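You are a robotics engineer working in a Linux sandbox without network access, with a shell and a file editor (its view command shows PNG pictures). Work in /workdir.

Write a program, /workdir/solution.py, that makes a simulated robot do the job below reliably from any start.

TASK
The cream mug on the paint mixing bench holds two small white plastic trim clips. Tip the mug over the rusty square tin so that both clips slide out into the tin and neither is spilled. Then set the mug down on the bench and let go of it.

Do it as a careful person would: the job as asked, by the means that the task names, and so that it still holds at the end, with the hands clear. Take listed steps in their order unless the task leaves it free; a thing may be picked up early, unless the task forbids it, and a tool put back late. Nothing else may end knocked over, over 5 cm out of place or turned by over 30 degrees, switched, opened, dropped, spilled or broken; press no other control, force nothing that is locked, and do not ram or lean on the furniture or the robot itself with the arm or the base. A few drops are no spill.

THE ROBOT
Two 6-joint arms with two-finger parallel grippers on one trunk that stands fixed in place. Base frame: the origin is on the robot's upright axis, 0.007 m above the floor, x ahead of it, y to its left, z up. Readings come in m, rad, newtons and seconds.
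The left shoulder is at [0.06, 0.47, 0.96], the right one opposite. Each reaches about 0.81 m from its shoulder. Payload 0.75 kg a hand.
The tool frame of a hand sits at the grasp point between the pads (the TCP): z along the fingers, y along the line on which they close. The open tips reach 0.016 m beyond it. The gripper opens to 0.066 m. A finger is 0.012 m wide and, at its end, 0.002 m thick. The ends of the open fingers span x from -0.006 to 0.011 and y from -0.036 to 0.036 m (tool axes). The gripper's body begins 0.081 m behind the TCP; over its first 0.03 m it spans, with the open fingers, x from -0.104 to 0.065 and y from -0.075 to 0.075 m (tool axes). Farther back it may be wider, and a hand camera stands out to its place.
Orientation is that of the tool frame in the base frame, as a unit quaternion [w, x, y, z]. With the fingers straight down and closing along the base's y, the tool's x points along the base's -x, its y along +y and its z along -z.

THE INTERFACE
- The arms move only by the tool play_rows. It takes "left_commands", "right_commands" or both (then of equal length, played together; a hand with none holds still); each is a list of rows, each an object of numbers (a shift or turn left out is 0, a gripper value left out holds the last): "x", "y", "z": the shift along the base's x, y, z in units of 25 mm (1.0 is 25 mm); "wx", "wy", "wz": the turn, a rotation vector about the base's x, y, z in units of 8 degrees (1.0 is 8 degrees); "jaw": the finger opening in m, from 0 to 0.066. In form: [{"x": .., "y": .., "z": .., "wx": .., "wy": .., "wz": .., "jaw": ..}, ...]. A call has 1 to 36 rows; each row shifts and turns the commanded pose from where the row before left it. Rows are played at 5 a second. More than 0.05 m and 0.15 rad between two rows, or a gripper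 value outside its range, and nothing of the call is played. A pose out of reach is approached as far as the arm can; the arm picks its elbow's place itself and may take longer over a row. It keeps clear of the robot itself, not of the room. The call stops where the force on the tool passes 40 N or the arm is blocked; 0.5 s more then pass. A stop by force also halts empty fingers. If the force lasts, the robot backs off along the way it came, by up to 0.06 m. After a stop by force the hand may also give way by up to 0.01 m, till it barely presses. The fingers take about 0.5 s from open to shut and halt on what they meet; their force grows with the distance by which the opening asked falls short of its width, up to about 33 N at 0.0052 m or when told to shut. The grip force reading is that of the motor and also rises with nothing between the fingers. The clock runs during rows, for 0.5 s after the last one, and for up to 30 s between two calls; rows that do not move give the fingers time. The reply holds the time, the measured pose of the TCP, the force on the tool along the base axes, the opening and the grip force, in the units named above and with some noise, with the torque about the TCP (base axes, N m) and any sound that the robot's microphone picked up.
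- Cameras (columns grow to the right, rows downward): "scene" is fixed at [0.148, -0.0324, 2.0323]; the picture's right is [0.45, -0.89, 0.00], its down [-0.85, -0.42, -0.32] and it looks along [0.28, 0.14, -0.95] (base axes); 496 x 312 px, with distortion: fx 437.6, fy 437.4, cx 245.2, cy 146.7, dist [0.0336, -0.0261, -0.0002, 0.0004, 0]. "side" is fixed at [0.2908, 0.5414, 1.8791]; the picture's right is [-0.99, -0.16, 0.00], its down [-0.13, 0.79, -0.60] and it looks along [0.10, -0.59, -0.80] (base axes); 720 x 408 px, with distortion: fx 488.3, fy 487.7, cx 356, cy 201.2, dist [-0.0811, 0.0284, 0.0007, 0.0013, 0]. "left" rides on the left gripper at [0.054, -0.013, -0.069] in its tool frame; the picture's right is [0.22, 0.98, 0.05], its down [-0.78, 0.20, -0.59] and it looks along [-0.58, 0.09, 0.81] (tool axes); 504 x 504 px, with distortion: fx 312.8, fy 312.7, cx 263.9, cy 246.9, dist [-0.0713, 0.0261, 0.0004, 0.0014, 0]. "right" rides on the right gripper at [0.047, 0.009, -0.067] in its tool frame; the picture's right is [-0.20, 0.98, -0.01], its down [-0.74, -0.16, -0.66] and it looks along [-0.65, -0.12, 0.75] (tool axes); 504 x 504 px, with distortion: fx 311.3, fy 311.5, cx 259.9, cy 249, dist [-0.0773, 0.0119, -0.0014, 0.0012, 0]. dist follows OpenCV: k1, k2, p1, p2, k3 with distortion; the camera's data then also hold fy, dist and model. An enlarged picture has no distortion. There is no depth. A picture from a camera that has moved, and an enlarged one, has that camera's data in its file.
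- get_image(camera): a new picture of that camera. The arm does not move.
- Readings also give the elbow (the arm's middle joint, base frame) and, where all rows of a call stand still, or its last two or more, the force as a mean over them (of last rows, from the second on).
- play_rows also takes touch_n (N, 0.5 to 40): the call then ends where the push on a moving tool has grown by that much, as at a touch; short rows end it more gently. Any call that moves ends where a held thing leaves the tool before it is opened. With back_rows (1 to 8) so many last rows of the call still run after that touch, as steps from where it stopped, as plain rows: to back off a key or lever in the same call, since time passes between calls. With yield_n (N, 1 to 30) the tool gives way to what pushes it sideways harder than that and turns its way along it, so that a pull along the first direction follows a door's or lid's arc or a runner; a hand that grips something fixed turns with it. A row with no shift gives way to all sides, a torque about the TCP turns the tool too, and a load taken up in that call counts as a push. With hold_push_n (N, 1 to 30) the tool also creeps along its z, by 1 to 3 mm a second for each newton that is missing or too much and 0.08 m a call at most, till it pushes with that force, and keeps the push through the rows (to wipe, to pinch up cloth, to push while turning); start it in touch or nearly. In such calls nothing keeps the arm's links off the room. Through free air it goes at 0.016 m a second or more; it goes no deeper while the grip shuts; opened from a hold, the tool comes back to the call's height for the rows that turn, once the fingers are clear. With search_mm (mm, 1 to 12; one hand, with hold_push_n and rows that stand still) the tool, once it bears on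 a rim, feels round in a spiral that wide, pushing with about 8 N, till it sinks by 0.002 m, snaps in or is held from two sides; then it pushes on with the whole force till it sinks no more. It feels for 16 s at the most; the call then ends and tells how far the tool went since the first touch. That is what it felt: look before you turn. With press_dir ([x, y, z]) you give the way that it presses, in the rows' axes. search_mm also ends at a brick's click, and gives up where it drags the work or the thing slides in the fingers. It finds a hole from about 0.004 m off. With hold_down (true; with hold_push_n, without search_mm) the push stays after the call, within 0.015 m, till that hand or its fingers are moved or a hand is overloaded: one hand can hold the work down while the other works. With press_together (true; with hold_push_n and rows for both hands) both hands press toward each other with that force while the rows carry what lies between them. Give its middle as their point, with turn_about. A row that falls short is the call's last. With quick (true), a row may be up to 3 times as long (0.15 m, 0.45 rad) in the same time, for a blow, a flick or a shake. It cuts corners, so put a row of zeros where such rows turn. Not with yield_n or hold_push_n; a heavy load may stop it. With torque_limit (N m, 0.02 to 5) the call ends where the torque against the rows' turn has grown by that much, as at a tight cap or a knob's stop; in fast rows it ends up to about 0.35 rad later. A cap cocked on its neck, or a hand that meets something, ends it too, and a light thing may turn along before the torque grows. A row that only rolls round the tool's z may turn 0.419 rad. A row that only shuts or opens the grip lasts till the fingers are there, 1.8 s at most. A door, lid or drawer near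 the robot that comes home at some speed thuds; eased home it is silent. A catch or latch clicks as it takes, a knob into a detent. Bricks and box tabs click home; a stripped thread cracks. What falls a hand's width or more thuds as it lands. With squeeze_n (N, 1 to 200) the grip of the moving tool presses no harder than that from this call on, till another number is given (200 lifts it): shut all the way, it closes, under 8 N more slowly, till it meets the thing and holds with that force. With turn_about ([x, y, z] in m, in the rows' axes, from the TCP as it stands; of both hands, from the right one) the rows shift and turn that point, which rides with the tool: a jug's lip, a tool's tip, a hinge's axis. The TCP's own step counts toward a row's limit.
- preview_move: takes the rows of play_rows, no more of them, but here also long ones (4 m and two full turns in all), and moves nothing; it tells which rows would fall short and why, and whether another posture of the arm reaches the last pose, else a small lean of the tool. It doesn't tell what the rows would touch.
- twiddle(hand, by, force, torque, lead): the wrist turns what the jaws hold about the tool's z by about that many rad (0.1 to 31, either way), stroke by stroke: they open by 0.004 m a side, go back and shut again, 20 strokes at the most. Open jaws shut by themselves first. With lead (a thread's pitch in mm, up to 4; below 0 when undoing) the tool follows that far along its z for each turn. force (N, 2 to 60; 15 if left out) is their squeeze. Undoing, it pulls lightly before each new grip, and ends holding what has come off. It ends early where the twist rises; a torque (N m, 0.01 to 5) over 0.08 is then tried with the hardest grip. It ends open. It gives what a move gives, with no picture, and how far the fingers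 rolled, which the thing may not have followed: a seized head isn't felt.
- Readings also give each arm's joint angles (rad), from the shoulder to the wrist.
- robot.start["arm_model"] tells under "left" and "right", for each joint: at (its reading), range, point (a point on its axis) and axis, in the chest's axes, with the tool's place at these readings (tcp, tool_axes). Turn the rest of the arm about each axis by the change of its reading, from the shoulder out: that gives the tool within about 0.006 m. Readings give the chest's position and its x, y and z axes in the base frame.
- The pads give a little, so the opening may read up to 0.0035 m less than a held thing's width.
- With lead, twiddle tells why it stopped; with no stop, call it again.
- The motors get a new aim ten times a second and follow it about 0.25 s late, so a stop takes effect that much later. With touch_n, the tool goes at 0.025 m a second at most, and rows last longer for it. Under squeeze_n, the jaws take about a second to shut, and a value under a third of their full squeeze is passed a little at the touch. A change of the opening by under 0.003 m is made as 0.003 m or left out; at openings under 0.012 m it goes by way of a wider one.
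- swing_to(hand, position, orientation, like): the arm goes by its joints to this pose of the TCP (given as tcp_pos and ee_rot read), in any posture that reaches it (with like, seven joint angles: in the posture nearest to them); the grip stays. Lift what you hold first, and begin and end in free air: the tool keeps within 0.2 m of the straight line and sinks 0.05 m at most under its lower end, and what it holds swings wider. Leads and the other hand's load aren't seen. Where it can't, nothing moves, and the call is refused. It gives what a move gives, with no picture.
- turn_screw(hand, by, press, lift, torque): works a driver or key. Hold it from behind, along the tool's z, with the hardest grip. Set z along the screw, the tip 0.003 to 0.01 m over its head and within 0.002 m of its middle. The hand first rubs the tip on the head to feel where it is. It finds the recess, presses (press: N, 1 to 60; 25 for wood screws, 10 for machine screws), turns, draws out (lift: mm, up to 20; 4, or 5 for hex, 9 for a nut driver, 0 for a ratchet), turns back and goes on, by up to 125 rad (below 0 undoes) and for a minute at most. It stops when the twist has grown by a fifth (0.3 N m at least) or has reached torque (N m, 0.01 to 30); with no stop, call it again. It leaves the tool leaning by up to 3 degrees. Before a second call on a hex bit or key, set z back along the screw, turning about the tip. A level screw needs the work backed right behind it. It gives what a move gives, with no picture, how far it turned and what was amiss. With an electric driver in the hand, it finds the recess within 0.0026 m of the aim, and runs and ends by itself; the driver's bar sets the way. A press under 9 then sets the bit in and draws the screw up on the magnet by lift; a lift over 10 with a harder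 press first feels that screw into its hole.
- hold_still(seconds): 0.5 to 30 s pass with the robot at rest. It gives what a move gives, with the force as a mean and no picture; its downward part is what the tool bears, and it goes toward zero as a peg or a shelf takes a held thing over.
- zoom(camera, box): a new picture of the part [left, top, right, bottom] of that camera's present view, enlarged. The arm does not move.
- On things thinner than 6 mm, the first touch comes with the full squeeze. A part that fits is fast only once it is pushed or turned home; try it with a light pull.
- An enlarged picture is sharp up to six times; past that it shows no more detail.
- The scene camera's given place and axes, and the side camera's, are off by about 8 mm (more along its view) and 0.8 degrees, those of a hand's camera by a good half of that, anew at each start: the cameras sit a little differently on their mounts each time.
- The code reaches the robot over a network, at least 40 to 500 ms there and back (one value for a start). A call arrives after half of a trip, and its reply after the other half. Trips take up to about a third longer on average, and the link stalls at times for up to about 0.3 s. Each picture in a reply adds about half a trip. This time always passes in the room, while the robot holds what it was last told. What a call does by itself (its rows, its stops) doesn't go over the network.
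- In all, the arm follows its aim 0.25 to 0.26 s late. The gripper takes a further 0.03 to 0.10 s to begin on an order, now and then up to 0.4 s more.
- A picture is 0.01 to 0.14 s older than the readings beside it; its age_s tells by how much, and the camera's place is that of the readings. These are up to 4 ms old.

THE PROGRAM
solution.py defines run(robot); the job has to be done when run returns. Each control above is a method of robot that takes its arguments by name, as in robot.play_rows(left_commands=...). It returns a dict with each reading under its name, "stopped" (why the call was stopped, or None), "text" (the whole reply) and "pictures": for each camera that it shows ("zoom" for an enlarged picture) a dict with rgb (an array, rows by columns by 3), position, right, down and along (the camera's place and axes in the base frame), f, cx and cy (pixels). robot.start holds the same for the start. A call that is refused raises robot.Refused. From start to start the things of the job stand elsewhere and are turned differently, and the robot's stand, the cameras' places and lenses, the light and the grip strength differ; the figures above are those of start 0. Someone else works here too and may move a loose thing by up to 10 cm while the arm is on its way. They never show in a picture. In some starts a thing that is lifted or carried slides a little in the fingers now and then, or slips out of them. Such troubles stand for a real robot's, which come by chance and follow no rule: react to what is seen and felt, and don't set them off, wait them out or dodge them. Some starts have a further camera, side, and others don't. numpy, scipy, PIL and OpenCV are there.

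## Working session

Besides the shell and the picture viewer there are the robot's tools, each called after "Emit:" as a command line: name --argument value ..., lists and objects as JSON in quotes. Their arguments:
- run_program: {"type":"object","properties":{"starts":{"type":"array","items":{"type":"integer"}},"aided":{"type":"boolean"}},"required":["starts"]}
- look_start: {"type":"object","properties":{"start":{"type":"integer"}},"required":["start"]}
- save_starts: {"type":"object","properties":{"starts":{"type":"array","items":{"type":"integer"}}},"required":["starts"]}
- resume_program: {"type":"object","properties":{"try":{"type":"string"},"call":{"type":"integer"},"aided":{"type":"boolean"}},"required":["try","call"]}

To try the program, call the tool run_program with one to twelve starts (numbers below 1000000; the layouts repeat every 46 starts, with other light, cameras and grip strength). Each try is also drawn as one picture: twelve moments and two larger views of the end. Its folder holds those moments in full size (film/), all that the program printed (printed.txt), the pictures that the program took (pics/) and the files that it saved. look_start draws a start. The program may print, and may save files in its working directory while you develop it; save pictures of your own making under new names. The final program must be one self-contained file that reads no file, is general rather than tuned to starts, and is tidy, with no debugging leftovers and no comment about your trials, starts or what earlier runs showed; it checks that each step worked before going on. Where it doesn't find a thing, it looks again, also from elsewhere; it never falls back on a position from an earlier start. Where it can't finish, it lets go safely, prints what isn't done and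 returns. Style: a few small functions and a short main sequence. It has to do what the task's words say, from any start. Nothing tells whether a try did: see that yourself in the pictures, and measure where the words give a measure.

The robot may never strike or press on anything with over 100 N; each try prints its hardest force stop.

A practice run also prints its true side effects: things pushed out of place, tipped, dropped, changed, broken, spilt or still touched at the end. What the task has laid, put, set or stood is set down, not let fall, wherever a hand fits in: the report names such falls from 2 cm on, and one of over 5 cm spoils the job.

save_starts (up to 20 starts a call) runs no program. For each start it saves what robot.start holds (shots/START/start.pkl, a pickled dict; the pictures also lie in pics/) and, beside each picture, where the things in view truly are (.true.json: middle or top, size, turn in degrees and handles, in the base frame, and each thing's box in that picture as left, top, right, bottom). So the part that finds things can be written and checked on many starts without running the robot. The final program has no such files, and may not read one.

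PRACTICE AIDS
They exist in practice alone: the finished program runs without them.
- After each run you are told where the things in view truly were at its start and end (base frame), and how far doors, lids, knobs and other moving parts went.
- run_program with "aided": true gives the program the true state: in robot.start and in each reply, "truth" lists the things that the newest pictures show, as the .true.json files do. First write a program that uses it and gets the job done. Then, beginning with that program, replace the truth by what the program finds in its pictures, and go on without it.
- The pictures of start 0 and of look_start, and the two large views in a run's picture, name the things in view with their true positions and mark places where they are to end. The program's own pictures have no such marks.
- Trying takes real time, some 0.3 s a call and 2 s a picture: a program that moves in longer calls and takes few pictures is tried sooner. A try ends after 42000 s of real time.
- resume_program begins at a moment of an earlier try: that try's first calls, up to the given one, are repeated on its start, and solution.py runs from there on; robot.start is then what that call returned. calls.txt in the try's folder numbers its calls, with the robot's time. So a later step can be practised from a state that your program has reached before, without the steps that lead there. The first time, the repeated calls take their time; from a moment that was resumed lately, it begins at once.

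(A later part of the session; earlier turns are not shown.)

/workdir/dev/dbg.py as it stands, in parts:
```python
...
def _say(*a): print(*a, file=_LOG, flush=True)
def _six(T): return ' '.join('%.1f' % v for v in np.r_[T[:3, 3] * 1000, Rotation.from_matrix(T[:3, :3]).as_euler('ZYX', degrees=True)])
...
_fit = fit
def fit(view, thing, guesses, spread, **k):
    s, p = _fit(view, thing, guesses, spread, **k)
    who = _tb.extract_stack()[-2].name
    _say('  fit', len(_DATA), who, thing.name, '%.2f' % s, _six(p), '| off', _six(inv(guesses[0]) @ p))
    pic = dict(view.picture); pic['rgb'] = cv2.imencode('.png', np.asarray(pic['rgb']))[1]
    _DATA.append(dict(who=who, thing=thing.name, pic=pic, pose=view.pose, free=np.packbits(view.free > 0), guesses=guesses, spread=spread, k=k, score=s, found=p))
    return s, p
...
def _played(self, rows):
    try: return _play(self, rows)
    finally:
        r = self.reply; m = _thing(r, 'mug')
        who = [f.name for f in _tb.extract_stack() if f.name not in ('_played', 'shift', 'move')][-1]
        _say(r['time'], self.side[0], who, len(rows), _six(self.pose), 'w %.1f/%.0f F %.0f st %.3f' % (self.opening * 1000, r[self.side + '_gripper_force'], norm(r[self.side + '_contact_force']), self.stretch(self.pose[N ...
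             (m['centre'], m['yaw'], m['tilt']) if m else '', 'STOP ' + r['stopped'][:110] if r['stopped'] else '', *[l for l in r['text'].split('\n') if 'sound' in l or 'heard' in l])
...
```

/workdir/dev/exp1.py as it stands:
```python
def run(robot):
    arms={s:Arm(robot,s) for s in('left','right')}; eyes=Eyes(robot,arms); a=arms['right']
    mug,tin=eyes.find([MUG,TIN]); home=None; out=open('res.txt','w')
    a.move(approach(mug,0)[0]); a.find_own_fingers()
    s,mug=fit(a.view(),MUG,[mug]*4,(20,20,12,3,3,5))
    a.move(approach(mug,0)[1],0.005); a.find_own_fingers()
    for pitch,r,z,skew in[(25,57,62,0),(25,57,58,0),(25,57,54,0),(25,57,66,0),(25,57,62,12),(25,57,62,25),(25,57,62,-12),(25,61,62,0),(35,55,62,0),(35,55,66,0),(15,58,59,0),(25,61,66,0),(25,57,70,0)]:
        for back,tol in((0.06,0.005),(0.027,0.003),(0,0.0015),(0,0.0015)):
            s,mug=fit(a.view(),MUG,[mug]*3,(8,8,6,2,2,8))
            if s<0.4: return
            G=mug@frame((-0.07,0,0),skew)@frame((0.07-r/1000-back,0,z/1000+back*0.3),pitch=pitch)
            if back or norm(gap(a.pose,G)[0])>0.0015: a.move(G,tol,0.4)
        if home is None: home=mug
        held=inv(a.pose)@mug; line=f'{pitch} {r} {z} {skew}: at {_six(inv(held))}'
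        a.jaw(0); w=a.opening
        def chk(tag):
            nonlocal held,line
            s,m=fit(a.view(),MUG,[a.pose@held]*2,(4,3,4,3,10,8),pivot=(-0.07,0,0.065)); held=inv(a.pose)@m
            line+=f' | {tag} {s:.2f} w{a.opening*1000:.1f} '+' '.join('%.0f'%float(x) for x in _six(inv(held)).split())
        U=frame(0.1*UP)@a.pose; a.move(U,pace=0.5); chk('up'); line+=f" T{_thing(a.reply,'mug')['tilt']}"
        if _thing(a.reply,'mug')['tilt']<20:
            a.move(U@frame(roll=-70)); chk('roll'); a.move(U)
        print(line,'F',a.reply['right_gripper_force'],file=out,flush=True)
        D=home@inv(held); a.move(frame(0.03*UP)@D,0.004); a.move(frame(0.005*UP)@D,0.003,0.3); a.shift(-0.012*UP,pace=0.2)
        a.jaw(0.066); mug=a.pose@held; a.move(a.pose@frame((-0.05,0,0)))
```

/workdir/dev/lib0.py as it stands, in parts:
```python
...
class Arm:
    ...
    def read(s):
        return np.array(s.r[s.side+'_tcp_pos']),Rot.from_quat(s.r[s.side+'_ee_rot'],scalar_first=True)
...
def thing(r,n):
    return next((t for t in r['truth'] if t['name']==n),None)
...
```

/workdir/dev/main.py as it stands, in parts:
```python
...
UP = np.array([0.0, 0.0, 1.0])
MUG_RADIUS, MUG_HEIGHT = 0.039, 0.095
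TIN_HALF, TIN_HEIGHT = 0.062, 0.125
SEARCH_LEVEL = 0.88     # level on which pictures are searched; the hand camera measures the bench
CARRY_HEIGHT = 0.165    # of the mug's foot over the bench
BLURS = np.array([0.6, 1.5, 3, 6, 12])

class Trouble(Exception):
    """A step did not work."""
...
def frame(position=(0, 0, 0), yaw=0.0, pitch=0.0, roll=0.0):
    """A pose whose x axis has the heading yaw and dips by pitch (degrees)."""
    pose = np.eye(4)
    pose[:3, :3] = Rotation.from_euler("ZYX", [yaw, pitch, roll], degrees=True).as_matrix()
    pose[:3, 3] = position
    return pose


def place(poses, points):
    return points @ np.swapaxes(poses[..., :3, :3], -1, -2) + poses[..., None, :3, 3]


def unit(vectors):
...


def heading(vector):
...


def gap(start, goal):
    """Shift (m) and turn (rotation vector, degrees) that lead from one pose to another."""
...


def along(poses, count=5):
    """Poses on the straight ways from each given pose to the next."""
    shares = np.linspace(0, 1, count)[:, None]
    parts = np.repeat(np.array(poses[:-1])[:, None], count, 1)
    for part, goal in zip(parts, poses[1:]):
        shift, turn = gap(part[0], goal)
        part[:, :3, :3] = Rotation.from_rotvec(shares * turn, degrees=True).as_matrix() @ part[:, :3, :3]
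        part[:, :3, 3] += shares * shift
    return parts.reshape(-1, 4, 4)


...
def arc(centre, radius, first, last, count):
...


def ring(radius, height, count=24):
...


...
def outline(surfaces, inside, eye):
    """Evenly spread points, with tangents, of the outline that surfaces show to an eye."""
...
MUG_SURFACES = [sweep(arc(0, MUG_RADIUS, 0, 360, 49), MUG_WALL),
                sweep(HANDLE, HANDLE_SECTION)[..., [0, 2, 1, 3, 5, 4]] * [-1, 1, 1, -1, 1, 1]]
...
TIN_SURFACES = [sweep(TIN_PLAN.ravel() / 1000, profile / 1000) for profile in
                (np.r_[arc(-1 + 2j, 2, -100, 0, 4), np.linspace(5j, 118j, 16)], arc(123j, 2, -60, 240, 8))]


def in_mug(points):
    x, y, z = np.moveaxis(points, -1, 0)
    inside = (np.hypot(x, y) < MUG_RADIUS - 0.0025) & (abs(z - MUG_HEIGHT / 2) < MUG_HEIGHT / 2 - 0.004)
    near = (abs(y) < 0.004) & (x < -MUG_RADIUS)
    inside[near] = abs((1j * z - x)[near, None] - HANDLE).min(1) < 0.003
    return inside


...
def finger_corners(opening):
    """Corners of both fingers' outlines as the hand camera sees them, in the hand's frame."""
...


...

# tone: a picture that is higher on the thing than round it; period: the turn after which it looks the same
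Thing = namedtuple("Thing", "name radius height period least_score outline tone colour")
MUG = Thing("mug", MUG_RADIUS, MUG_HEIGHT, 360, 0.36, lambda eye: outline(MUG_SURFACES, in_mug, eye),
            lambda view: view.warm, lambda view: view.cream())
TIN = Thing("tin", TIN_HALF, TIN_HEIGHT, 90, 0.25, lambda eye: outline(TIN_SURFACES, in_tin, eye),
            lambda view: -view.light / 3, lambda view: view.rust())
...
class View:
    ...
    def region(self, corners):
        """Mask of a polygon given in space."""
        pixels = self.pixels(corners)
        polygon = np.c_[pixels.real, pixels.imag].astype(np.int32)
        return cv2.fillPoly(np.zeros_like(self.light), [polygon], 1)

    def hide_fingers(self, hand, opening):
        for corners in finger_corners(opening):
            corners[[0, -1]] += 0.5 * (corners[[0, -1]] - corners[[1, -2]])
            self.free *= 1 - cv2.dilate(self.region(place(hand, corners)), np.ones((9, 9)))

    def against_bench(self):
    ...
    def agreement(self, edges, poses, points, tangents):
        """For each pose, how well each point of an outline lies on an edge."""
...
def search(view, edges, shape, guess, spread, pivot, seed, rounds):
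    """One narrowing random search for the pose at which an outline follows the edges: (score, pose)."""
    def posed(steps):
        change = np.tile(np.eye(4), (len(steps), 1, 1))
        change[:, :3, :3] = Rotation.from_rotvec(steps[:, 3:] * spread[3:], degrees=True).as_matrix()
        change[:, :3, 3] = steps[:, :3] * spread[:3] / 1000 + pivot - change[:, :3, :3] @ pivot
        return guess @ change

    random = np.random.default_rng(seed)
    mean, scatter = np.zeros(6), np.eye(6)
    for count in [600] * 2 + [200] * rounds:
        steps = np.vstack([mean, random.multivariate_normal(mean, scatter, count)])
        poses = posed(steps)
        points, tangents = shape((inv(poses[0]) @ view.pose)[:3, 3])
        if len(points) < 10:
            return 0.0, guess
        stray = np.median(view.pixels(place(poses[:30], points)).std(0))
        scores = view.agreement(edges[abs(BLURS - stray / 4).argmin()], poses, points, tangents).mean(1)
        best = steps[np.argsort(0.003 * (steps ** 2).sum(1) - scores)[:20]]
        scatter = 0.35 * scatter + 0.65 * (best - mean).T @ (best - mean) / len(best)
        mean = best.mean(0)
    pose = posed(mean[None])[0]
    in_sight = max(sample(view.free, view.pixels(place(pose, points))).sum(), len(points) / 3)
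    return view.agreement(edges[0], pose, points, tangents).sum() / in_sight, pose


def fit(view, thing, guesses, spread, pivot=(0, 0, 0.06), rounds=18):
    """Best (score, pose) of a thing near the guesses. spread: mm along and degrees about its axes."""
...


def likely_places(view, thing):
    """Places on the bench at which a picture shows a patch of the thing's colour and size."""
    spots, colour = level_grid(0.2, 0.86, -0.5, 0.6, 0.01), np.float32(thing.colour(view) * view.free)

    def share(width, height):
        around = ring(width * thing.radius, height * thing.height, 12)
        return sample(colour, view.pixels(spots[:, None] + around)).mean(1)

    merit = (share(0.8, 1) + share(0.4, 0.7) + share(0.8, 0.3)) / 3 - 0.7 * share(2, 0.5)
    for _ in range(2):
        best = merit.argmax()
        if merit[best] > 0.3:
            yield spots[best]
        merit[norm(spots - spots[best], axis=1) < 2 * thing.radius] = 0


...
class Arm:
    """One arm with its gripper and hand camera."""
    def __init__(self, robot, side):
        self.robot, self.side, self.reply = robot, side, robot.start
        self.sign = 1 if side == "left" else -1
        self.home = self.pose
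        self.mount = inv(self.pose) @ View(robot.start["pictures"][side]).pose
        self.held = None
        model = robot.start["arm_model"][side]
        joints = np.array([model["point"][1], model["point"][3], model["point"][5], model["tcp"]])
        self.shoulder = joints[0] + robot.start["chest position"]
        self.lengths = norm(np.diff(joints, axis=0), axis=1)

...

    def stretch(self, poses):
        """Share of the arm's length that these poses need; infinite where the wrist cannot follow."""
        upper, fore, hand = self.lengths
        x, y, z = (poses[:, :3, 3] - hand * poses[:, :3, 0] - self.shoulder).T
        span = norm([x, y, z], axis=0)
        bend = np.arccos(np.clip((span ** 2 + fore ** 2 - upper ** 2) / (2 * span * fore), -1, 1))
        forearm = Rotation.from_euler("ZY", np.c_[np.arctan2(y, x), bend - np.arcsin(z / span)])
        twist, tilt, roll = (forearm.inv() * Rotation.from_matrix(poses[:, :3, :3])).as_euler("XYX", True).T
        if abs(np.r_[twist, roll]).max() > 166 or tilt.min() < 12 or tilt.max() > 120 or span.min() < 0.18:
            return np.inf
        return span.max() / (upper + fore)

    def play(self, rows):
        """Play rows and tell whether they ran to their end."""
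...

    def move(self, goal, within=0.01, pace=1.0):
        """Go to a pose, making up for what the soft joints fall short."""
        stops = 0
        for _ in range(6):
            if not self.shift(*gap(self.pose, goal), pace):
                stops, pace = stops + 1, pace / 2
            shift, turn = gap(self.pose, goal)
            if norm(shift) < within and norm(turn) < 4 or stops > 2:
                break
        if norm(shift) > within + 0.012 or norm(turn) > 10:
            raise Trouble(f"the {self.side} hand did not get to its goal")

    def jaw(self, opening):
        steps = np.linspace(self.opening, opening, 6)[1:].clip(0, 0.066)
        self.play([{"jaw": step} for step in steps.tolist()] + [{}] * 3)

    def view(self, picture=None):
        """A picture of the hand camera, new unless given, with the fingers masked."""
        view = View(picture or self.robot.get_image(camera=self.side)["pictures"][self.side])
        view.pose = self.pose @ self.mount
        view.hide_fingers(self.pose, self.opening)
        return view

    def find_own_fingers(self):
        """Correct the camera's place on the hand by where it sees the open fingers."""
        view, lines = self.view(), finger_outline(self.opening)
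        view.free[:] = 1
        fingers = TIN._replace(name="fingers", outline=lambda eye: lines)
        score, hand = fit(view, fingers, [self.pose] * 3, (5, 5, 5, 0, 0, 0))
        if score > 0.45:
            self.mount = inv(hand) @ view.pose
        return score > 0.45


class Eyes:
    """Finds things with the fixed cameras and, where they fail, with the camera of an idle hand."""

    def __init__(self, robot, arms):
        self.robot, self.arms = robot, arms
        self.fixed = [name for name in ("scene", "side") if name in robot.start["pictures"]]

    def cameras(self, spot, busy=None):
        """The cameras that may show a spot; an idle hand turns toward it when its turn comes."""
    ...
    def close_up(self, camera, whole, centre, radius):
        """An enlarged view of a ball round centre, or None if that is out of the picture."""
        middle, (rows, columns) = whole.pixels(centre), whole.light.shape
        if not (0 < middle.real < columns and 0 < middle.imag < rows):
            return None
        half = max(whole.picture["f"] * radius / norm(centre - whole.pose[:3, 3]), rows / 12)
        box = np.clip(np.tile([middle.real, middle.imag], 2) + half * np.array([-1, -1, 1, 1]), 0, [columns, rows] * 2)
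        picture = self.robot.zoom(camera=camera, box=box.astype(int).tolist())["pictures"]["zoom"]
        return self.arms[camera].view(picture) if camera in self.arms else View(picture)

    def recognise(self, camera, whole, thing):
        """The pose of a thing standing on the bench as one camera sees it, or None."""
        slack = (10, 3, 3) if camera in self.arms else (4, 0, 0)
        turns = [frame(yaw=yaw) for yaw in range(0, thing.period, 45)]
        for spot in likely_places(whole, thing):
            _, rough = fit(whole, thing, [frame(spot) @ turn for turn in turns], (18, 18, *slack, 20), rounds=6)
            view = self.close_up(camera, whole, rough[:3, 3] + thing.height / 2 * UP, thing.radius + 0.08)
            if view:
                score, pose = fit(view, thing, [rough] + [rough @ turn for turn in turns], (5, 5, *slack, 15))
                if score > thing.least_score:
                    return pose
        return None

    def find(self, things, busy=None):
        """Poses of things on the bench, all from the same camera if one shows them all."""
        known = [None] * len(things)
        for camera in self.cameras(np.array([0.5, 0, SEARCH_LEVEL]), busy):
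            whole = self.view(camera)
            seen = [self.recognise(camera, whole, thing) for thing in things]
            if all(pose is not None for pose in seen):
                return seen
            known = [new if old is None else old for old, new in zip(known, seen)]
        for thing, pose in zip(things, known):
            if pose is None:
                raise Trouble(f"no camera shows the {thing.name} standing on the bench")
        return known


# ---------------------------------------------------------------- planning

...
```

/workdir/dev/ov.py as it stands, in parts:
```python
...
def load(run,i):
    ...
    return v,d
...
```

```bash
cd /workdir; cp dev/main.py dev/main_v1.py; python3 - <<'EOF'
s=open('dev/main.py').read()
def rep(a,b):
    global s
    assert s.count(a)==1,(a,s.count(a)); s=s.replace(a,b)
rep('''CARRY_HEIGHT = 0.165    # of the mug's foot over the bench
''','''CARRY_HEIGHT = 0.17     # of the mug's foot over the bench
CARRY_PITCH = 12        # dip of the fingers while they carry and tip the mug
OPEN = 0.066
''')
rep('''def along(poses, count=5):''','''def raised(pose, height):
    return frame(height * UP) @ pose


def along(poses, count=7):''')
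rep('''def in_mug(points):''','''HANDLE_BAR = (-0.07, 0, 0.065)
MUG_HULL = np.r_[ring(MUG_RADIUS, MUG_HEIGHT), ring(MUG_RADIUS, 0), [HANDLE_BAR]]
HAND_HULL = np.array([(x, side * y, z) for side in (-1, 1) for x, y, z in (
    (0, 42, 0), (-40, 60, 0), (-81, 75, -20), (-81, 75, 20), (-125, 75, -20), (-81, 25, 104), (-70, 30, -65),
    (-180, 45, -30), (-240, 45, -30))]) / 1000


def in_mug(points):''')
s=s.replace('''arc(123j, 2, -60, 240, 8))]


HANDLE_BAR''','''arc(123j, 2, -60, 240, 8))]
HANDLE_BAR''')
rep('''# tone: a picture that is higher on the thing than round it; period: the turn after which it looks the same
Thing = namedtuple("Thing", "name radius height period least_score outline tone colour")
MUG = Thing("mug", MUG_RADIUS, MUG_HEIGHT, 360, 0.36,''','''# tone: a picture that is higher on the thing than round it; colour: one that is 1 on it and 0 elsewhere
Thing = namedtuple("Thing", "name radius height least_score outline tone colour")
MUG = Thing("mug", MUG_RADIUS, MUG_HEIGHT, 0.36,''')
rep('TIN_HEIGHT, 90, 0.25,','TIN_HEIGHT, 0.25,')
rep('''        """Mask of a polygon given in space."""
        pixels = self.pixels(corners)
        polygon = np.c_[pixels.real, pixels.imag].astype(np.int32)
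        return cv2.fillPoly(np.zeros_like(self.light), [polygon], 1)

    def hide_fingers(self, hand, opening):
        for corners in finger_corners(opening):
            corners[[0, -1]] += 0.5 * (corners[[0, -1]] - corners[[1, -2]])
            self.free *= 1 - cv2.dilate(self.region(place(hand, corners)), np.ones((9, 9)))
''','''        """Mask of the convex body that has these corners."""
        pixels = self.pixels(corners)
        polygon = cv2.convexHull(np.c_[pixels.real, pixels.imag].astype(np.int32))
        return cv2.fillPoly(np.zeros_like(self.light), [polygon], 1)

    def hide(self, corners):
        self.free *= 1 - cv2.dilate(self.region(corners), np.ones((9, 9)))

    def hide_fingers(self, hand, opening):
        for corners in finger_corners(opening):
            corners[[0, -1]] += 0.5 * (corners[[0, -1]] - corners[[1, -2]])
            self.hide(place(hand, corners))

    def eye_in(self, pose):
        return (inv(pose) @ self.pose)[:3, 3]

    def scale(self, point):
        """Pixels to the metre at a point."""
        return self.picture["f"] / norm(point - self.pose[:3, 3])
''')
rep('shape((inv(poses[0]) @ view.pose)[:3, 3])','shape(view.eye_in(poses[0]))')
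rep('''def likely_places(view, thing):''','''def turn_to_handle(view, mug):
    """Turn the mug about its axis till the handle follows edges that the body leaves over: (score, pose)."""
    body = view.pixels(place(mug, outline(MUG_SURFACES[:1], in_mug, view.eye_in(mug))[0]))
    edges = view.edges(MUG.tone(view))[1]

    def score(pose):
        points, tangents = outline(MUG_SURFACES[1:], in_mug, view.eye_in(pose))
        if len(points) == 0:
            return 0.0
        apart = abs(view.pixels(place(pose, points))[:, None] - body).min(1) > 0.003 * view.scale(mug[:3, 3])
        return np.where(apart, view.agreement(edges, pose, points, tangents), 0.15).sum() / max(len(points), 25)

    best = max((mug @ frame(yaw=yaw) for yaw in range(360)), key=score)
    return score(best), best


def locate(view, thing, guess, spread):
    """The pose of a standing thing near a guess, however it is turned, or None if it is not there."""
    score, pose = fit(view, thing, [guess @ frame(yaw=yaw) for yaw in (0, 0, -30, 30)], spread)
    if thing is MUG:
        score, pose = turn_to_handle(view, pose)
        if score > 0.22:
            score, pose = fit(view, thing, [pose], np.minimum(spread, 2))
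    return pose if score > thing.least_score else None


def likely_places(view, thing):''')
rep('''        self.sign = 1 if side == "left" else -1
''','')
rep('''        if abs(np.r_[twist, roll]).max() > 166 or tilt.min() < 12 or tilt.max() > 120 or span.min() < 0.18:
            return np.inf
''','''        winding = abs(np.unwrap([twist, roll], period=360)).max()
        if winding > 163 or tilt.min() < 12 or tilt.max() > 120 or span.min() < 0.18:
            return np.inf
''')
a=s.index('    def move(self, goal'); b=s.index('    def view(self, picture=None)')
s=s[:a]+'''    def move(self, goal, within=0.01, pace=1.0):
        """Go to a pose, making up for what the soft joints fall short."""
        stops, extra = int(not self.shift(*gap(self.pose, goal), pace)), np.zeros(3)
        for _ in range(10):
            shift, turn = gap(self.pose, goal)
            turn *= norm(turn) > 4
            if norm(shift) < within and not turn.any() or stops > 3 or norm(extra) > 0.06:
                break
            if self.shift(shift, turn, pace / 2):
                extra += shift * (norm(shift) < 0.06)
            else:
                stops, extra = stops + 1, np.zeros(3)
        shift, turn = gap(self.pose, goal)
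        if norm(shift) > 2 * within + 0.004 or norm(turn) > 10:
            raise Trouble(f"the {self.side} hand did not get to its goal")

    def jaw(self, opening):
        steps = np.linspace(self.opening, opening, 6)[1:].clip(0, OPEN)
        self.play([{"jaw": step} for step in steps.tolist()] + [{}] * 3)

'''+s[b:]
rep('''            self.mount = inv(hand) @ view.pose
        return score > 0.45
''','''            self.mount = inv(hand) @ view.pose

    def holds_firmly(self):
        """See how the mug sits in the fingers, and tell whether it sits as it should."""
        score, mug = fit(self.view(), MUG, [self.pose @ self.held] * 3, (4, 3, 4, 3, 10, 8), HANDLE_BAR)
        if score < MUG.least_score:
            return False
        self.held = inv(self.pose) @ mug
        lean = np.degrees(np.arcsin(-self.held[0, 2]))
        return self.opening < 0.0108 and abs(lean - GRIP_PITCH) < 13
''')
rep('''CARRY_PITCH = 12 ''','''GRIP_PITCH = 25         # dip of the fingers as they take the handle
CARRY_PITCH = 12 ''')
rep('half = max(whole.picture["f"] * radius / norm(centre - whole.pose[:3, 3]), rows / 12)','half = max(whole.scale(centre) * radius, rows / 12)')
a=s.index('        turns = [frame(yaw=yaw) for yaw in range(0, thing.period'); b=s.index('    def find(self, things')
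s=s[:a]+'''        for spot in likely_places(whole, thing):
            _, rough = fit(whole, thing, [frame(spot, yaw) for yaw in (0, 120, 240)], (18, 18, *slack, 20), rounds=8)
            view = self.close_up(camera, whole, rough[:3, 3] + thing.height / 2 * UP, thing.radius + 0.08)
            pose = view and locate(view, thing, rough, (5, 5, *slack, 10))
            if pose is not None:
                return pose
        return None

'''+s[b:]
s=s[:s.index('# ---------------------------------------------------------------- planning')].rstrip()+'\n'
open('dev/main.py','w').write(s)
EOF
cat >> dev/main.py <<'EOF'

    def tin_under_mug(self, arm, tin):
        """The tin's pose as the arm reckons it, from a picture that shows both the tin and the held mug."""
        mug = arm.pose @ arm.held
        for camera in self.cameras(mug[:3, 3], arm):
            view = self.close_up(camera, self.view(camera), (mug[:3, 3] + raised(tin, TIN_HEIGHT)[:3, 3]) / 2, 0.17)
            if view:
                score, seen = fit(view, MUG, [mug] * 4, (14, 14, 3, 3, 3, 3), level=True)
                view.hide(place(seen, MUG_HULL))
                view.hide(place(seen @ inv(arm.held), HAND_HULL))
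                under = locate(view, TIN, tin, (14, 14, 3, 0, 0, 10))
                if score > MUG.least_score and under is not None:
                    shift = under[:3, 3] - tin[:3, 3] + (place(mug, MUG_HULL) - place(seen, MUG_HULL)).mean(0)
                    return frame(shift * [1, 1, 0]) @ tin
        raise Trouble("no camera shows the tin under the mug")


# ---------------------------------------------------------------- planning

def approach(mug, skew):
    """Hand poses that lead from above to the grip, with the fingertips well inside the handle's loop."""
    bar = mug @ frame((-0.07, 0, 0), skew)
    return [bar @ frame((x, 0, z), pitch=GRIP_PITCH + more)
            for x, z, more in ((-0.08, 0.19, 30), (-0.05, 0.08, 3), (-0.014, 0.071, 0), (0.014, 0.062, 0))]


def lifting(grip):
    """Hand poses that raise the mug from the bench to its carrying height."""
    return [grip, raised(grip, 0.03), frame(grip[:3, 3] + CARRY_HEIGHT * UP, heading(grip[:3, 0]), CARRY_PITCH)]


def tipping(held, tin, yaw, sign):
    """Hand poses that roll the mug over about its lip, which stays above the middle of the tin."""
    hands = [frame(yaw=yaw, pitch=CARRY_PITCH, roll=sign * roll) for roll in (0, 60, 95, 120, 155)]
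    pouring, rim = hands[3] @ held, ring(MUG_RADIUS, MUG_HEIGHT)
    lip = rim[place(pouring, rim)[:, 2].argmin()]
    aim = tin[:3, 3] - 0.018 * unit(pouring[:3, 2] * [1, 1, 0])
    for hand in hands:
        lowest = min(place(hand @ held, MUG_HULL)[:, 2].min() - 0.045, place(hand, HAND_HULL)[:, 2].min())
        hand[:3, 3] = *(aim - place(hand @ held, lip)[0])[:2], tin[2, 3] + TIN_HEIGHT - lowest
    return hands


def way_to_pour(arm, start, held, tin):
    """The heading and sense of the roll that suit an arm best: (stretch, yaw, sign)."""
    bearing = heading(tin[:3, 3] - arm.shoulder)
    ways = [(bearing + sign * offset, sign) for offset in (30, 23, 40, 55, 17) for sign in (-1, 1)]
    rated = [(max(arm.stretch(along([start] + tipping(held, tin, *way))), 0.88), *way) for way in ways]
    return min(rated, key=lambda way: way[0])


def strain(arm, mug, skew, tin, then=None):
    """How near its limits an arm gets as it takes the mug and pours, or moves the mug to the pose then."""
    poses = approach(mug, skew)
    poses += lifting(poses[-1])
    if then is not None:
        poses += (approach(then, skew) + lifting(approach(then, skew)[-1]))[::-1]
    hull = place(inv(tin) @ along(poses), HAND_HULL)
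    room = (np.maximum(abs(hull[..., :2]).max(-1) - TIN_HALF, hull[..., 2] - TIN_HEIGHT)).min()
    stretch = max(arm.stretch(along([arm.home] + poses)), 0.88)
    if then is None and stretch < 1:
        stretch = max(stretch, way_to_pour(arm, poses[-1], inv(poses[3]) @ mug, tin)[0])
    return stretch + (skew / 80) ** 2 + 100 * max(0.025 - room, 0) ** 2


def best_grip(arms, mug, tin, then=None):
    """The arm and the fingers' skew against the handle that need the least strain: (strain, arm, skew)."""
    return min(((strain(arm, mug, skew, tin, then), arm, skew) for arm in arms for skew in range(-20, 21, 5)),
               key=lambda grip: grip[0])
EOF
cat > dev/t8.py <<'EOF'
import sys,json,glob,pickle,time; sys.path.insert(0,'dev')
from main import *
class R: start=pickle.load(open('shots/0/start.pkl','rb'))
arms=[Arm(R,s) for s in ('right','left')]
def layout(s):
    th={}
    for f in glob.glob(f'shots/{s}/pics/*.true.json'):
        d=json.load(open(f)); d=d if isinstance(d,list) else d.get('things',d)
        for t in d: th[(t['name'],tuple(t.get('centre',t.get('top',[]))))]=t
    m=[t for t in th.values() if t['name']=='mug']; n=[t for t in th.values() if t['name']=='rusty brush tin']
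    if not(m and n): return None
    m,n=m[0],n[0]; z=m['foot_top_z'][0]
    return frame((*m['centre'][:2],z),m['yaw']+180)@frame((0.019,0,0)),frame((*n['centre'][:2],z),n['yaw']),list(th.values())
if __name__=='__main__':
  for s in range(20):
    L=layout(s)
    if not L: continue
    mug,tin,th=L; t=time.time(); o=''
    for a in arms:
        c,_,sk=best_grip([a],mug,tin); P=approach(mug,sk); Q=lifting(P[-1]); w=way_to_pour(a,Q[-1],inv(P[3])@mug,tin)
        o+=' | %s %.3f skew %3d grip %.3f pour %.3f off %3.0f'%(a.side[0],c,sk,a.stretch(along([a.home]+P+Q)),w[0],w[1]-heading(tin[:3,3]-a.shoulder))
    print('%2d'%s,o,'%.1fs'%(time.time()-t))
EOF
python3 dev/t8.py
```

```text
 0  | r 0.964 skew   5 grip 0.958 pour 0.960 off -17 | l 0.884 skew  -5 grip 0.875 pour 0.880 off  30 0.1s
 1  | r 0.880 skew   0 grip 0.768 pour 0.880 off -30 | l 1.374 skew -15 grip 1.338 pour 1.303 off  30 0.1s
 2  | r 1.020 skew   5 grip 1.016 pour 1.225 off -17 | l 0.912 skew -10 grip 0.896 pour 0.880 off  30 0.1s
 3  | r 0.882 skew   0 grip 0.863 pour 0.881 off -17 | l 1.252 skew -10 grip 1.216 pour 1.179 off  30 0.1s
 5  | r 0.880 skew   0 grip 0.814 pour 0.880 off -30 | l 0.965 skew -15 grip 0.930 pour 0.886 off  30 0.1s
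 6  | r 0.986 skew   0 grip 0.844 pour 0.986 off -17 | l 1.078 skew -15 grip 1.043 pour 1.007 off  30 0.1s
 7  | r 0.880 skew   0 grip 0.768 pour 0.880 off -30 | l 1.154 skew -15 grip 1.119 pour 1.078 off  30 0.1s
 8  | r 1.026 skew   0 grip 0.910 pour 1.026 off -17 | l 1.032 skew -10 grip 1.016 pour 0.979 off  30 0.1s
 9  | r 0.880 skew   0 grip 0.880 pour 0.880 off -30 | l 0.990 skew  -5 grip 0.986 pour 0.944 off  30 0.1s
10  | r 0.880 skew   0 grip 0.799 pour 0.880 off -23 | l 1.040 skew -15 grip 1.005 pour 0.961 off  30 0.1s
11  | r 0.880 skew   0 grip 0.768 pour 0.880 off -30 | l 1.065 skew -15 grip 1.030 pour 0.989 off  30 0.1s
12  | r 1.063 skew   0 grip 0.818 pour 1.063 off -17 | l 1.034 skew -15 grip 0.999 pour 0.960 off  30 0.1s
13  | r 1.007 skew   0 grip 1.007 pour 1.110 off -17 | l 0.958 skew -10 grip 0.943 pour 0.903 off  30 0.1s
14  | r 0.880 skew   0 grip 0.794 pour 0.880 off -30 | l 1.058 skew -15 grip 1.023 pour 0.986 off  30 0.1s
15  | r 1.084 skew   0 grip 0.847 pour 1.084 off -17 | l 1.279 skew -15 grip 1.244 pour 1.213 off  30 0.1s
16  | r 0.964 skew  15 grip 0.921 pour 0.894 off -17 | l 1.130 skew   0 grip 1.069 pour 1.033 off  30 0.1s
17  | r 0.880 skew   0 grip 0.768 pour 0.880 off -17 | l 1.106 skew -15 grip 1.071 pour 1.033 off  30 0.1s
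18  | r 0.880 skew   0 grip 0.768 pour 0.880 off -30 | l 1.190 skew -15 grip 1.155 pour 1.119 off  30 0.1s
19  | r 0.991 skew  10 grip 0.975 pour 0.974 off -17 | l 0.883 skew   0 grip 0.855 pour 0.880 off  30 0.1s
```

```bash
cd /workdir; cat > dev/t9.py <<'EOF'
from t8 import *
np.set_printoptions(precision=3,suppress=True)
a=arms[0]; print(a.lengths)
mug,tin,_=layout(8); held=inv(approach(mug,0)[3])@mug; b=heading(tin[:3,3]-a.shoulder); print(norm((tin[:3,3]-a.shoulder)[:2]))
for off in (17,30):
  for p in tipping(held,tin,b-off,-1):
    w=p[:3,3]-a.lengths[2]*p[:3,0]-a.shoulder
    print((inv(frame(tin[:3,3],b-off))@p)[:3,3],(inv(frame(tin[:3,3],b-off))@p@held)[:3,2],'wrist h %.3f z %.3f'%(norm(w[:2]),w[2]),a.stretch(p[None]))
EOF
python3 dev/t9.py; cat runs/006_start8/printed.txt | head -40
```

```text
[0.306 0.3   0.2  ]
0.7983382866930534
[-0.056 -0.049  0.227] [-0.225  0.     0.974] wrist h 0.544 z 0.188 0.9501353485060533
[-0.044 -0.086  0.235] [-0.319  0.785  0.531] wrist h 0.545 z 0.196 0.9558400555550917
[-0.035 -0.074  0.222] [-0.43   0.903  0.011] wrist h 0.556 z 0.184 0.9667833302279509
[-0.031 -0.052  0.24 ] [-0.508  0.785 -0.355] wrist h 0.567 z 0.202 0.9933749468236139
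[-0.029 -0.011  0.252] [-0.584  0.383 -0.716] wrist h 0.583 z 0.214 1.0256462352404196
[-0.056 -0.049  0.227] [-0.225  0.     0.974] wrist h 0.562 z 0.188 0.978497042017086
[-0.044 -0.086  0.235] [-0.319  0.785  0.531] wrist h 0.550 z 0.196 0.9645280907290584
[-0.035 -0.074  0.222] [-0.43   0.903  0.011] wrist h 0.564 z 0.184 0.9791201729613668
[-0.031 -0.052  0.24 ] [-0.508  0.785 -0.355] wrist h 0.580 z 0.202 1.014366210513087
[-0.029 -0.011  0.252] [-0.584  0.383 -0.716] wrist h 0.608 z 0.214 1.0632130275182459
hover t 3.6 err [-1.3 -3.6 -6.3] [-0.9  0.7  0. ] w 0.066 0.0 F [-6.1, -17.5, -4.0] mug [0.542, -0.094, 0.928] 171.0 0 [0.88, 0.975]
pre t 6.2 err [ 0.5 -1.7  0.8] [-0.5 -0.3 -0.3] w 0.066 0.1 F [0.3, 3.7, 4.2] mug [0.542, -0.094, 0.928] 171.0 0 [0.88, 0.975]
near t 8.9 err [-3.1 -3.  -3.7] [-0.8  0.2  0. ] w 0.066 0.1 F [-9.3, -15.6, 1.6] mug [0.542, -0.094, 0.928] 171.0 0 [0.88, 0.975]
at t 12.5 err [-2.1 -0.9 -4. ] [-0.4  0.1 -0.2] w 0.066 0.0 F [0.9, 3.0, 3.5] mug [0.542, -0.094, 0.928] 171.0 0 [0.88, 0.975]
shut t 14.5 err [-1.8 -0.7 -3.7] [-0.6  0.   0. ] w 0.0124 29.1 F [-4.5, -4.6, 2.5] mug [0.541, -0.091, 0.928] 162.0 0 [0.88, 0.975]
lift1 t 16.0 err [ -2.9  -1.6 -35.2] [-2.8  2.  -0. ] w 0.0123 28.9 F [-0.3, -1.2, -11.3] mug [0.539, -0.094, 0.932] 162.0 5 [0.879, 0.984]
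lift t 19.8 err [  3.1   8.6 -31.3] [-2.3  2.  -0.2] w 0.012 29.1 F [13.1, 23.7, 0.8] mug [0.535, -0.095, 1.087] 159.0 24 [1.018, 1.156]
roll0 t 24.3 err [-18.2 -38.9  -2.5] [ 1.6  1.1 -5.2] w 0.0116 29.3 F [5.3, 10.5, 2.0] mug [0.55, 0.073, 1.068] -178.0 69 [0.993, 1.144]
roll45 t 28.5 err [-33.4 -65.7 -11. ] [ 54.2  24.3 -19.9] w 0.0113 29.5 F [-3.3, -8.5, 0.7] mug [0.565, 0.063, 1.083] 156.0 72 [1.003, 1.164]
roll85 t 32.1 err [-27.1 -59.8 -46.9] [ 54.9  24.7 -12.4] w 0.0104 28.5 F [0.8, -0.2, -10.4] mug [0.583, 0.067, 1.078] 158.0 96 [1.016, 1.139]
r85 t 32.1 err [-27.1 -59.8 -46.9] [ 54.9  24.7 -12.4] w 0.0104 28.5 F [0.8, -0.2, -10.4] mug [0.583, 0.067, 1.078] 158.0 96 [1.016, 1.139]
roll150 t 37.6 err [-32.  -66.4  -9.1] [ 57.5  23.2 -11. ] w 0.0104 28.9 F [-0.3, -8.0, 0.8] mug [0.589, 0.082, 1.121] 172.0 144 [1.045, 1.196]
[[0.569, 0.172, 0.891], [0.56, 0.135, 0.889]] [0.575 0.14  1.005]
STOPPED stopped in row 3 (right hand): the force on the tool passed its limit at 63 N (the readings are from after the stop); the commanded pose is now the measured one
stop t 40.2 err [0. 0. 0.] [0. 0. 0.] w 0.0104 29.1 F [14.1, 16.5, 10.6] mug [0.588, 0.072, 1.098] 165.0 140 [1.027, 1.169]
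{'name': 'mug', 'centre': [0.588, 0.072, 1.097], 'size': [0.116, 0.078, 0.095], 'yaw': 166.0, 'tilt': 140, 'foot_top_z': [1.027, 1.168], 'handles': [[0.539, 0.09, 1.082]]}
```

```bash
cd /workdir; python3 - <<'EOF'
s=open('dev/main.py').read()
def rep(a,b):
    global s
    assert s.count(a)==1,(a,s.count(a)); s=s.replace(a,b)
rep('''OPEN = 0.066
''','''EASY_STRETCH = 0.88     # share of an arm's length up to which it moves well
OPEN = 0.066
''')
rep('''    def stretch(self, poses):
        """Share of the arm's length that these poses need; infinite where the wrist cannot follow."""
        upper, fore, hand = self.lengths
        x, y, z = (poses[:, :3, 3] - hand * poses[:, :3, 0] - self.shoulder).T
''','''    def wrist(self, poses):
        """The way from the shoulder to the wrist."""
        return poses[..., :3, 3] - self.lengths[2] * poses[..., :3, 0] - self.shoulder

    def drawn_in(self, pose):
        """The pose, shifted level toward the shoulder as far as it takes to reach it with ease."""
        x, y, z = self.wrist(pose)
        easy = np.sqrt((EASY_STRETCH * self.lengths[:2].sum()) ** 2 - z ** 2)
        return frame(np.array([x, y, 0]) * min(easy / np.hypot(x, y) - 1, 0)) @ pose

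    def stretch(self, poses):
        """Share of the arm's length that a way through these poses needs; infinite if the wrist cannot follow."""
        upper, fore, _ = self.lengths
        poses = along(poses)
        x, y, z = self.wrist(poses).T
''')
s=s[:s.index('# ---------------------------------------------------------------- planning')]
s+='''# ---------------------------------------------------------------- planning

def approach(arm, mug, skew):
    """Hand poses that lead from above to the grip, with the fingertips well inside the handle's loop."""
    bar = mug @ frame(HANDLE_BAR, skew)
    above, *nearer = [bar @ frame((x, 0, z), pitch=GRIP_PITCH + more) for x, z, more in
                      ((-0.08, 0.125, 30), (-0.05, 0.015, 3), (-0.014, 0.006, 0), (*GRIP, 0))]
    return [arm.drawn_in(above)] + nearer


def lifting(arm, grip):
    """Hand poses that raise the mug from the bench to its carrying height."""
    top = frame(grip[:3, 3] + CARRY_HEIGHT * UP, heading(grip[:3, 0]), CARRY_PITCH)
    return [grip, raised(grip, 0.03), arm.drawn_in(top)]


def tipping(held, tin, yaw, sign):
    """Hand poses that roll the mug over about its lip, which stays above the middle of the tin."""
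    hands = [frame(yaw=yaw, pitch=CARRY_PITCH, roll=sign * roll) for roll in (0, 60, 95, 120, 150)]
    pouring, rim = hands[3] @ held, ring(MUG_RADIUS, MUG_HEIGHT)
    lip = rim[place(pouring, rim)[:, 2].argmin()]
    aim = tin[:3, 3] - 0.018 * unit(pouring[:3, 2] * [1, 1, 0])
    for hand in hands:
        lowest = min(place(hand @ held, MUG_HULL)[:, 2].min() - 0.045, place(hand, HAND_HULL)[:, 2].min())
        hand[:3, 3] = *(aim - place(hand @ held, lip)[0])[:2], tin[2, 3] + TIN_HEIGHT - lowest
    return hands


def way_to_pour(arm, start, held, tin):
    """The heading and sense of the roll that suit an arm best: (stretch, yaw, sign)."""
    bearing = heading(tin[:3, 3] - arm.shoulder)
    ways = [(bearing + sign * offset, sign) for offset in (30, 23, 40, 55, 17) for sign in (-1, 1)]
    rated = [(max(arm.stretch([start] + tipping(held, tin, *way)), EASY_STRETCH), *way) for way in ways]
    return min(rated, key=lambda way: way[0])


def strain(arm, mug, skew, tin, then=None):
    """How near its limits an arm gets as it takes the mug and pours, or moves the mug to the pose then."""
    poses = approach(arm, mug, skew)
    held = inv(poses[-1]) @ mug
    poses += lifting(arm, poses[-1])
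    if then is not None:
        poses += (approach(arm, then, skew) + lifting(arm, then @ inv(held)))[::-1]
    hull = place(inv(tin) @ along(poses), HAND_HULL)
    room = np.maximum(abs(hull[..., :2]).max(-1) - TIN_HALF, hull[..., 2] - TIN_HEIGHT).min()
    stretch = max(arm.stretch([arm.home] + poses), EASY_STRETCH)
    if then is None and stretch < 1:
        stretch = max(stretch, way_to_pour(arm, poses[-1], held, tin)[0])
    return stretch + (skew / 80) ** 2 + 100 * max(0.025 - room, 0) ** 2


def best_grip(arms, mug, tin, then=None):
    """The arm and the fingers' skew against the handle that need the least strain: (strain, arm, skew)."""
    return min(((strain(arm, mug, skew, tin, then), arm, skew) for arm in arms for skew in range(-20, 21, 5)),
               key=lambda grip: grip[0])
'''
rep('OPEN = 0.066\n','OPEN = 0.066\nGRIP = (0.014, -0.003)\n')
open('dev/main.py','w').write(s)
t=open('dev/t8.py').read()
t=t.replace('approach(mug,sk)','approach(a,mug,sk)').replace('lifting(P','lifting(a,P').replace('along([a.home]+P+Q)','[a.home]+P+Q')
open('dev/t8.py','w').write(t)
d=open('dev/dbg.py').read()
d=d.replace('self.stretch(self.pose[None])','self.stretch([self.pose]*2)').replace('def fit(view, thing, guesses, spread, **k):','def fit(view, thing, guesses, spread, *a, **k):').replace('_fit(view, thing, guesses, spread, **k)','_fit(view, thing, guesses, spread, *a, **k)')
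open('dev/dbg.py','w').write(d)
EOF
python3 dev/t8.py
cat > dev/exp3.py <<'EOF'

def run(robot):
    global GRIP, GRIP_PITCH
    arms={s:Arm(robot,s) for s in('left','right')}; eyes=Eyes(robot,arms); a=arms['right']
    mug,tin=eyes.find([MUG,TIN]); out=open('res.txt','w'); rng=np.random.default_rng(int(mug[0,3]*1e6)); home=None
    a.move(approach(a,mug,0)[0]); a.find_own_fingers()
    mug=locate(a.view(),MUG,mug,(20,20,12,3,3,5))
    a.move(approach(a,mug,0)[1],0.005); a.find_own_fingers()
    mug=locate(a.view(),MUG,mug,(15,15,8,2,2,5))
    for n in range(12):
        GRIP_PITCH=rng.choice([25,25,25,18,32]); GRIP=(rng.uniform(0.011,0.019),rng.uniform(-0.011,0.003))
        for _ in range(20):
            skew=rng.choice([0,0,0,10,-10,20,-20])
            if strain(a,mug,skew,tin,mug)-(skew/80)**2<0.92: break
        a.move(approach(a,mug,skew)[1],0.005,0.5)
        for step,tol in((2,0.003),(3,0.0015),(3,0.001)):
            mug=locate(a.view(),MUG,mug,(8,8,6,2,2,5))
            if mug is None: print('lost',file=out,flush=True); return
            a.move(approach(a,mug,skew)[step],tol,0.5)
        if home is None: home=mug
        a.held=inv(a.pose)@mug; line=f'{GRIP_PITCH} {70-GRIP[0]*1000:.1f} {65+GRIP[1]*1000:.1f} {skew}: at {_six(inv(a.held))}'
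        a.jaw(0)
        def chk(tag):
            nonlocal line
            ok=a.holds_firmly()
            line+=f' | {tag} {int(ok)} w{a.opening*1000:.1f} '+' '.join('%.0f'%float(x) for x in _six(inv(a.held)).split())
        U=frame(a.pose[:3,3]+0.15*UP,heading(a.pose[:3,0]),12); a.move(U,pace=0.5); chk('up')
        if a.held[0,2]<0.05:
            a.move(U@frame(roll=-75)); chk('roll'); a.move(U)
        print(line,'F',a.reply['right_gripper_force'],file=out,flush=True)
        D=home@inv(a.held); p=-np.degrees(np.arcsin(D[2,0]))
        D=home@frame(HANDLE_BAR,pitch=max(14-p,0))@inv(frame(HANDLE_BAR))@inv(a.held)
        a.move(raised(D,0.03),0.005,0.5); _say('goal',_six(D))
        for i in range(15): a.shift(-0.003*UP)
        held,a.held=a.held,None
        a.jaw(0.066); mug=home; a.shift(-0.06*a.pose[:3,0],pace=0.5)
EOF
cat dev/main.py dev/exp3.py dev/dbg.py > solution.py
```

```text
 0  | r 0.952 skew   0 grip 0.902 pour 0.952 off -17 | l 0.880 skew   0 grip 0.880 pour 0.880 off  30 0.1s
 1  | r 0.880 skew   0 grip 0.768 pour 0.880 off -30 | l 1.313 skew -15 grip 1.278 pour 0.880 off  30 0.1s
 2  | r 1.022 skew -10 grip 1.006 pour 1.211 off  17 | l 0.880 skew   0 grip 0.880 pour 0.880 off  30 0.1s
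 3  | r 0.881 skew   0 grip 0.863 pour 0.880 off -17 | l 1.203 skew -15 grip 1.130 pour 0.880 off  30 0.1s
 5  | r 0.880 skew   0 grip 0.814 pour 0.880 off -30 | l 0.896 skew -10 grip 0.880 pour 0.880 off  30 0.1s
 6  | r 0.982 skew   0 grip 0.844 pour 0.982 off -17 | l 1.017 skew -10 grip 1.001 pour 0.880 off  30 0.1s
 7  | r 0.880 skew   0 grip 0.768 pour 0.880 off -30 | l 1.085 skew -15 grip 1.049 pour 0.880 off  30 0.1s
 8  | r 1.022 skew   0 grip 0.880 pour 1.022 off -17 | l 0.972 skew -10 grip 0.957 pour 0.880 off  30 0.1s
 9  | r 0.880 skew   0 grip 0.880 pour 0.880 off -30 | l 0.923 skew  -5 grip 0.915 pour 0.880 off  30 0.1s
10  | r 0.880 skew   0 grip 0.799 pour 0.880 off -30 | l 0.967 skew -15 grip 0.931 pour 0.880 off  30 0.1s
11  | r 0.880 skew   0 grip 0.768 pour 0.880 off -30 | l 0.996 skew -15 grip 0.961 pour 0.880 off  30 0.1s
12  | r 1.059 skew   0 grip 0.818 pour 1.059 off -17 | l 0.968 skew -10 grip 0.953 pour 0.880 off  30 0.1s
13  | r 1.040 skew -15 grip 1.005 pour 1.092 off  17 | l 0.896 skew -10 grip 0.880 pour 0.880 off  30 0.1s
14  | r 0.880 skew   0 grip 0.794 pour 0.880 off -30 | l 0.997 skew -10 grip 0.981 pour 0.880 off  30 0.1s
15  | r 1.080 skew   0 grip 0.847 pour 1.080 off -17 | l 1.229 skew -15 grip 1.194 pour 0.880 off  30 0.1s
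16  | r 0.932 skew  15 grip 0.880 pour 0.889 off -17 | l 1.072 skew   0 grip 1.010 pour 0.880 off  30 0.1s
17  | r 0.880 skew   0 grip 0.768 pour 0.880 off -23 | l 1.044 skew -15 grip 1.009 pour 0.880 off  30 0.1s
18  | r 0.880 skew   0 grip 0.768 pour 0.880 off -30 | l 1.131 skew -15 grip 1.096 pour 0.880 off  30 0.1s
19  | r 0.977 skew   0 grip 0.946 pour 0.975 off -17 | l 0.883 skew   0 grip 0.855 pour 0.880 off  30 0.1s
```

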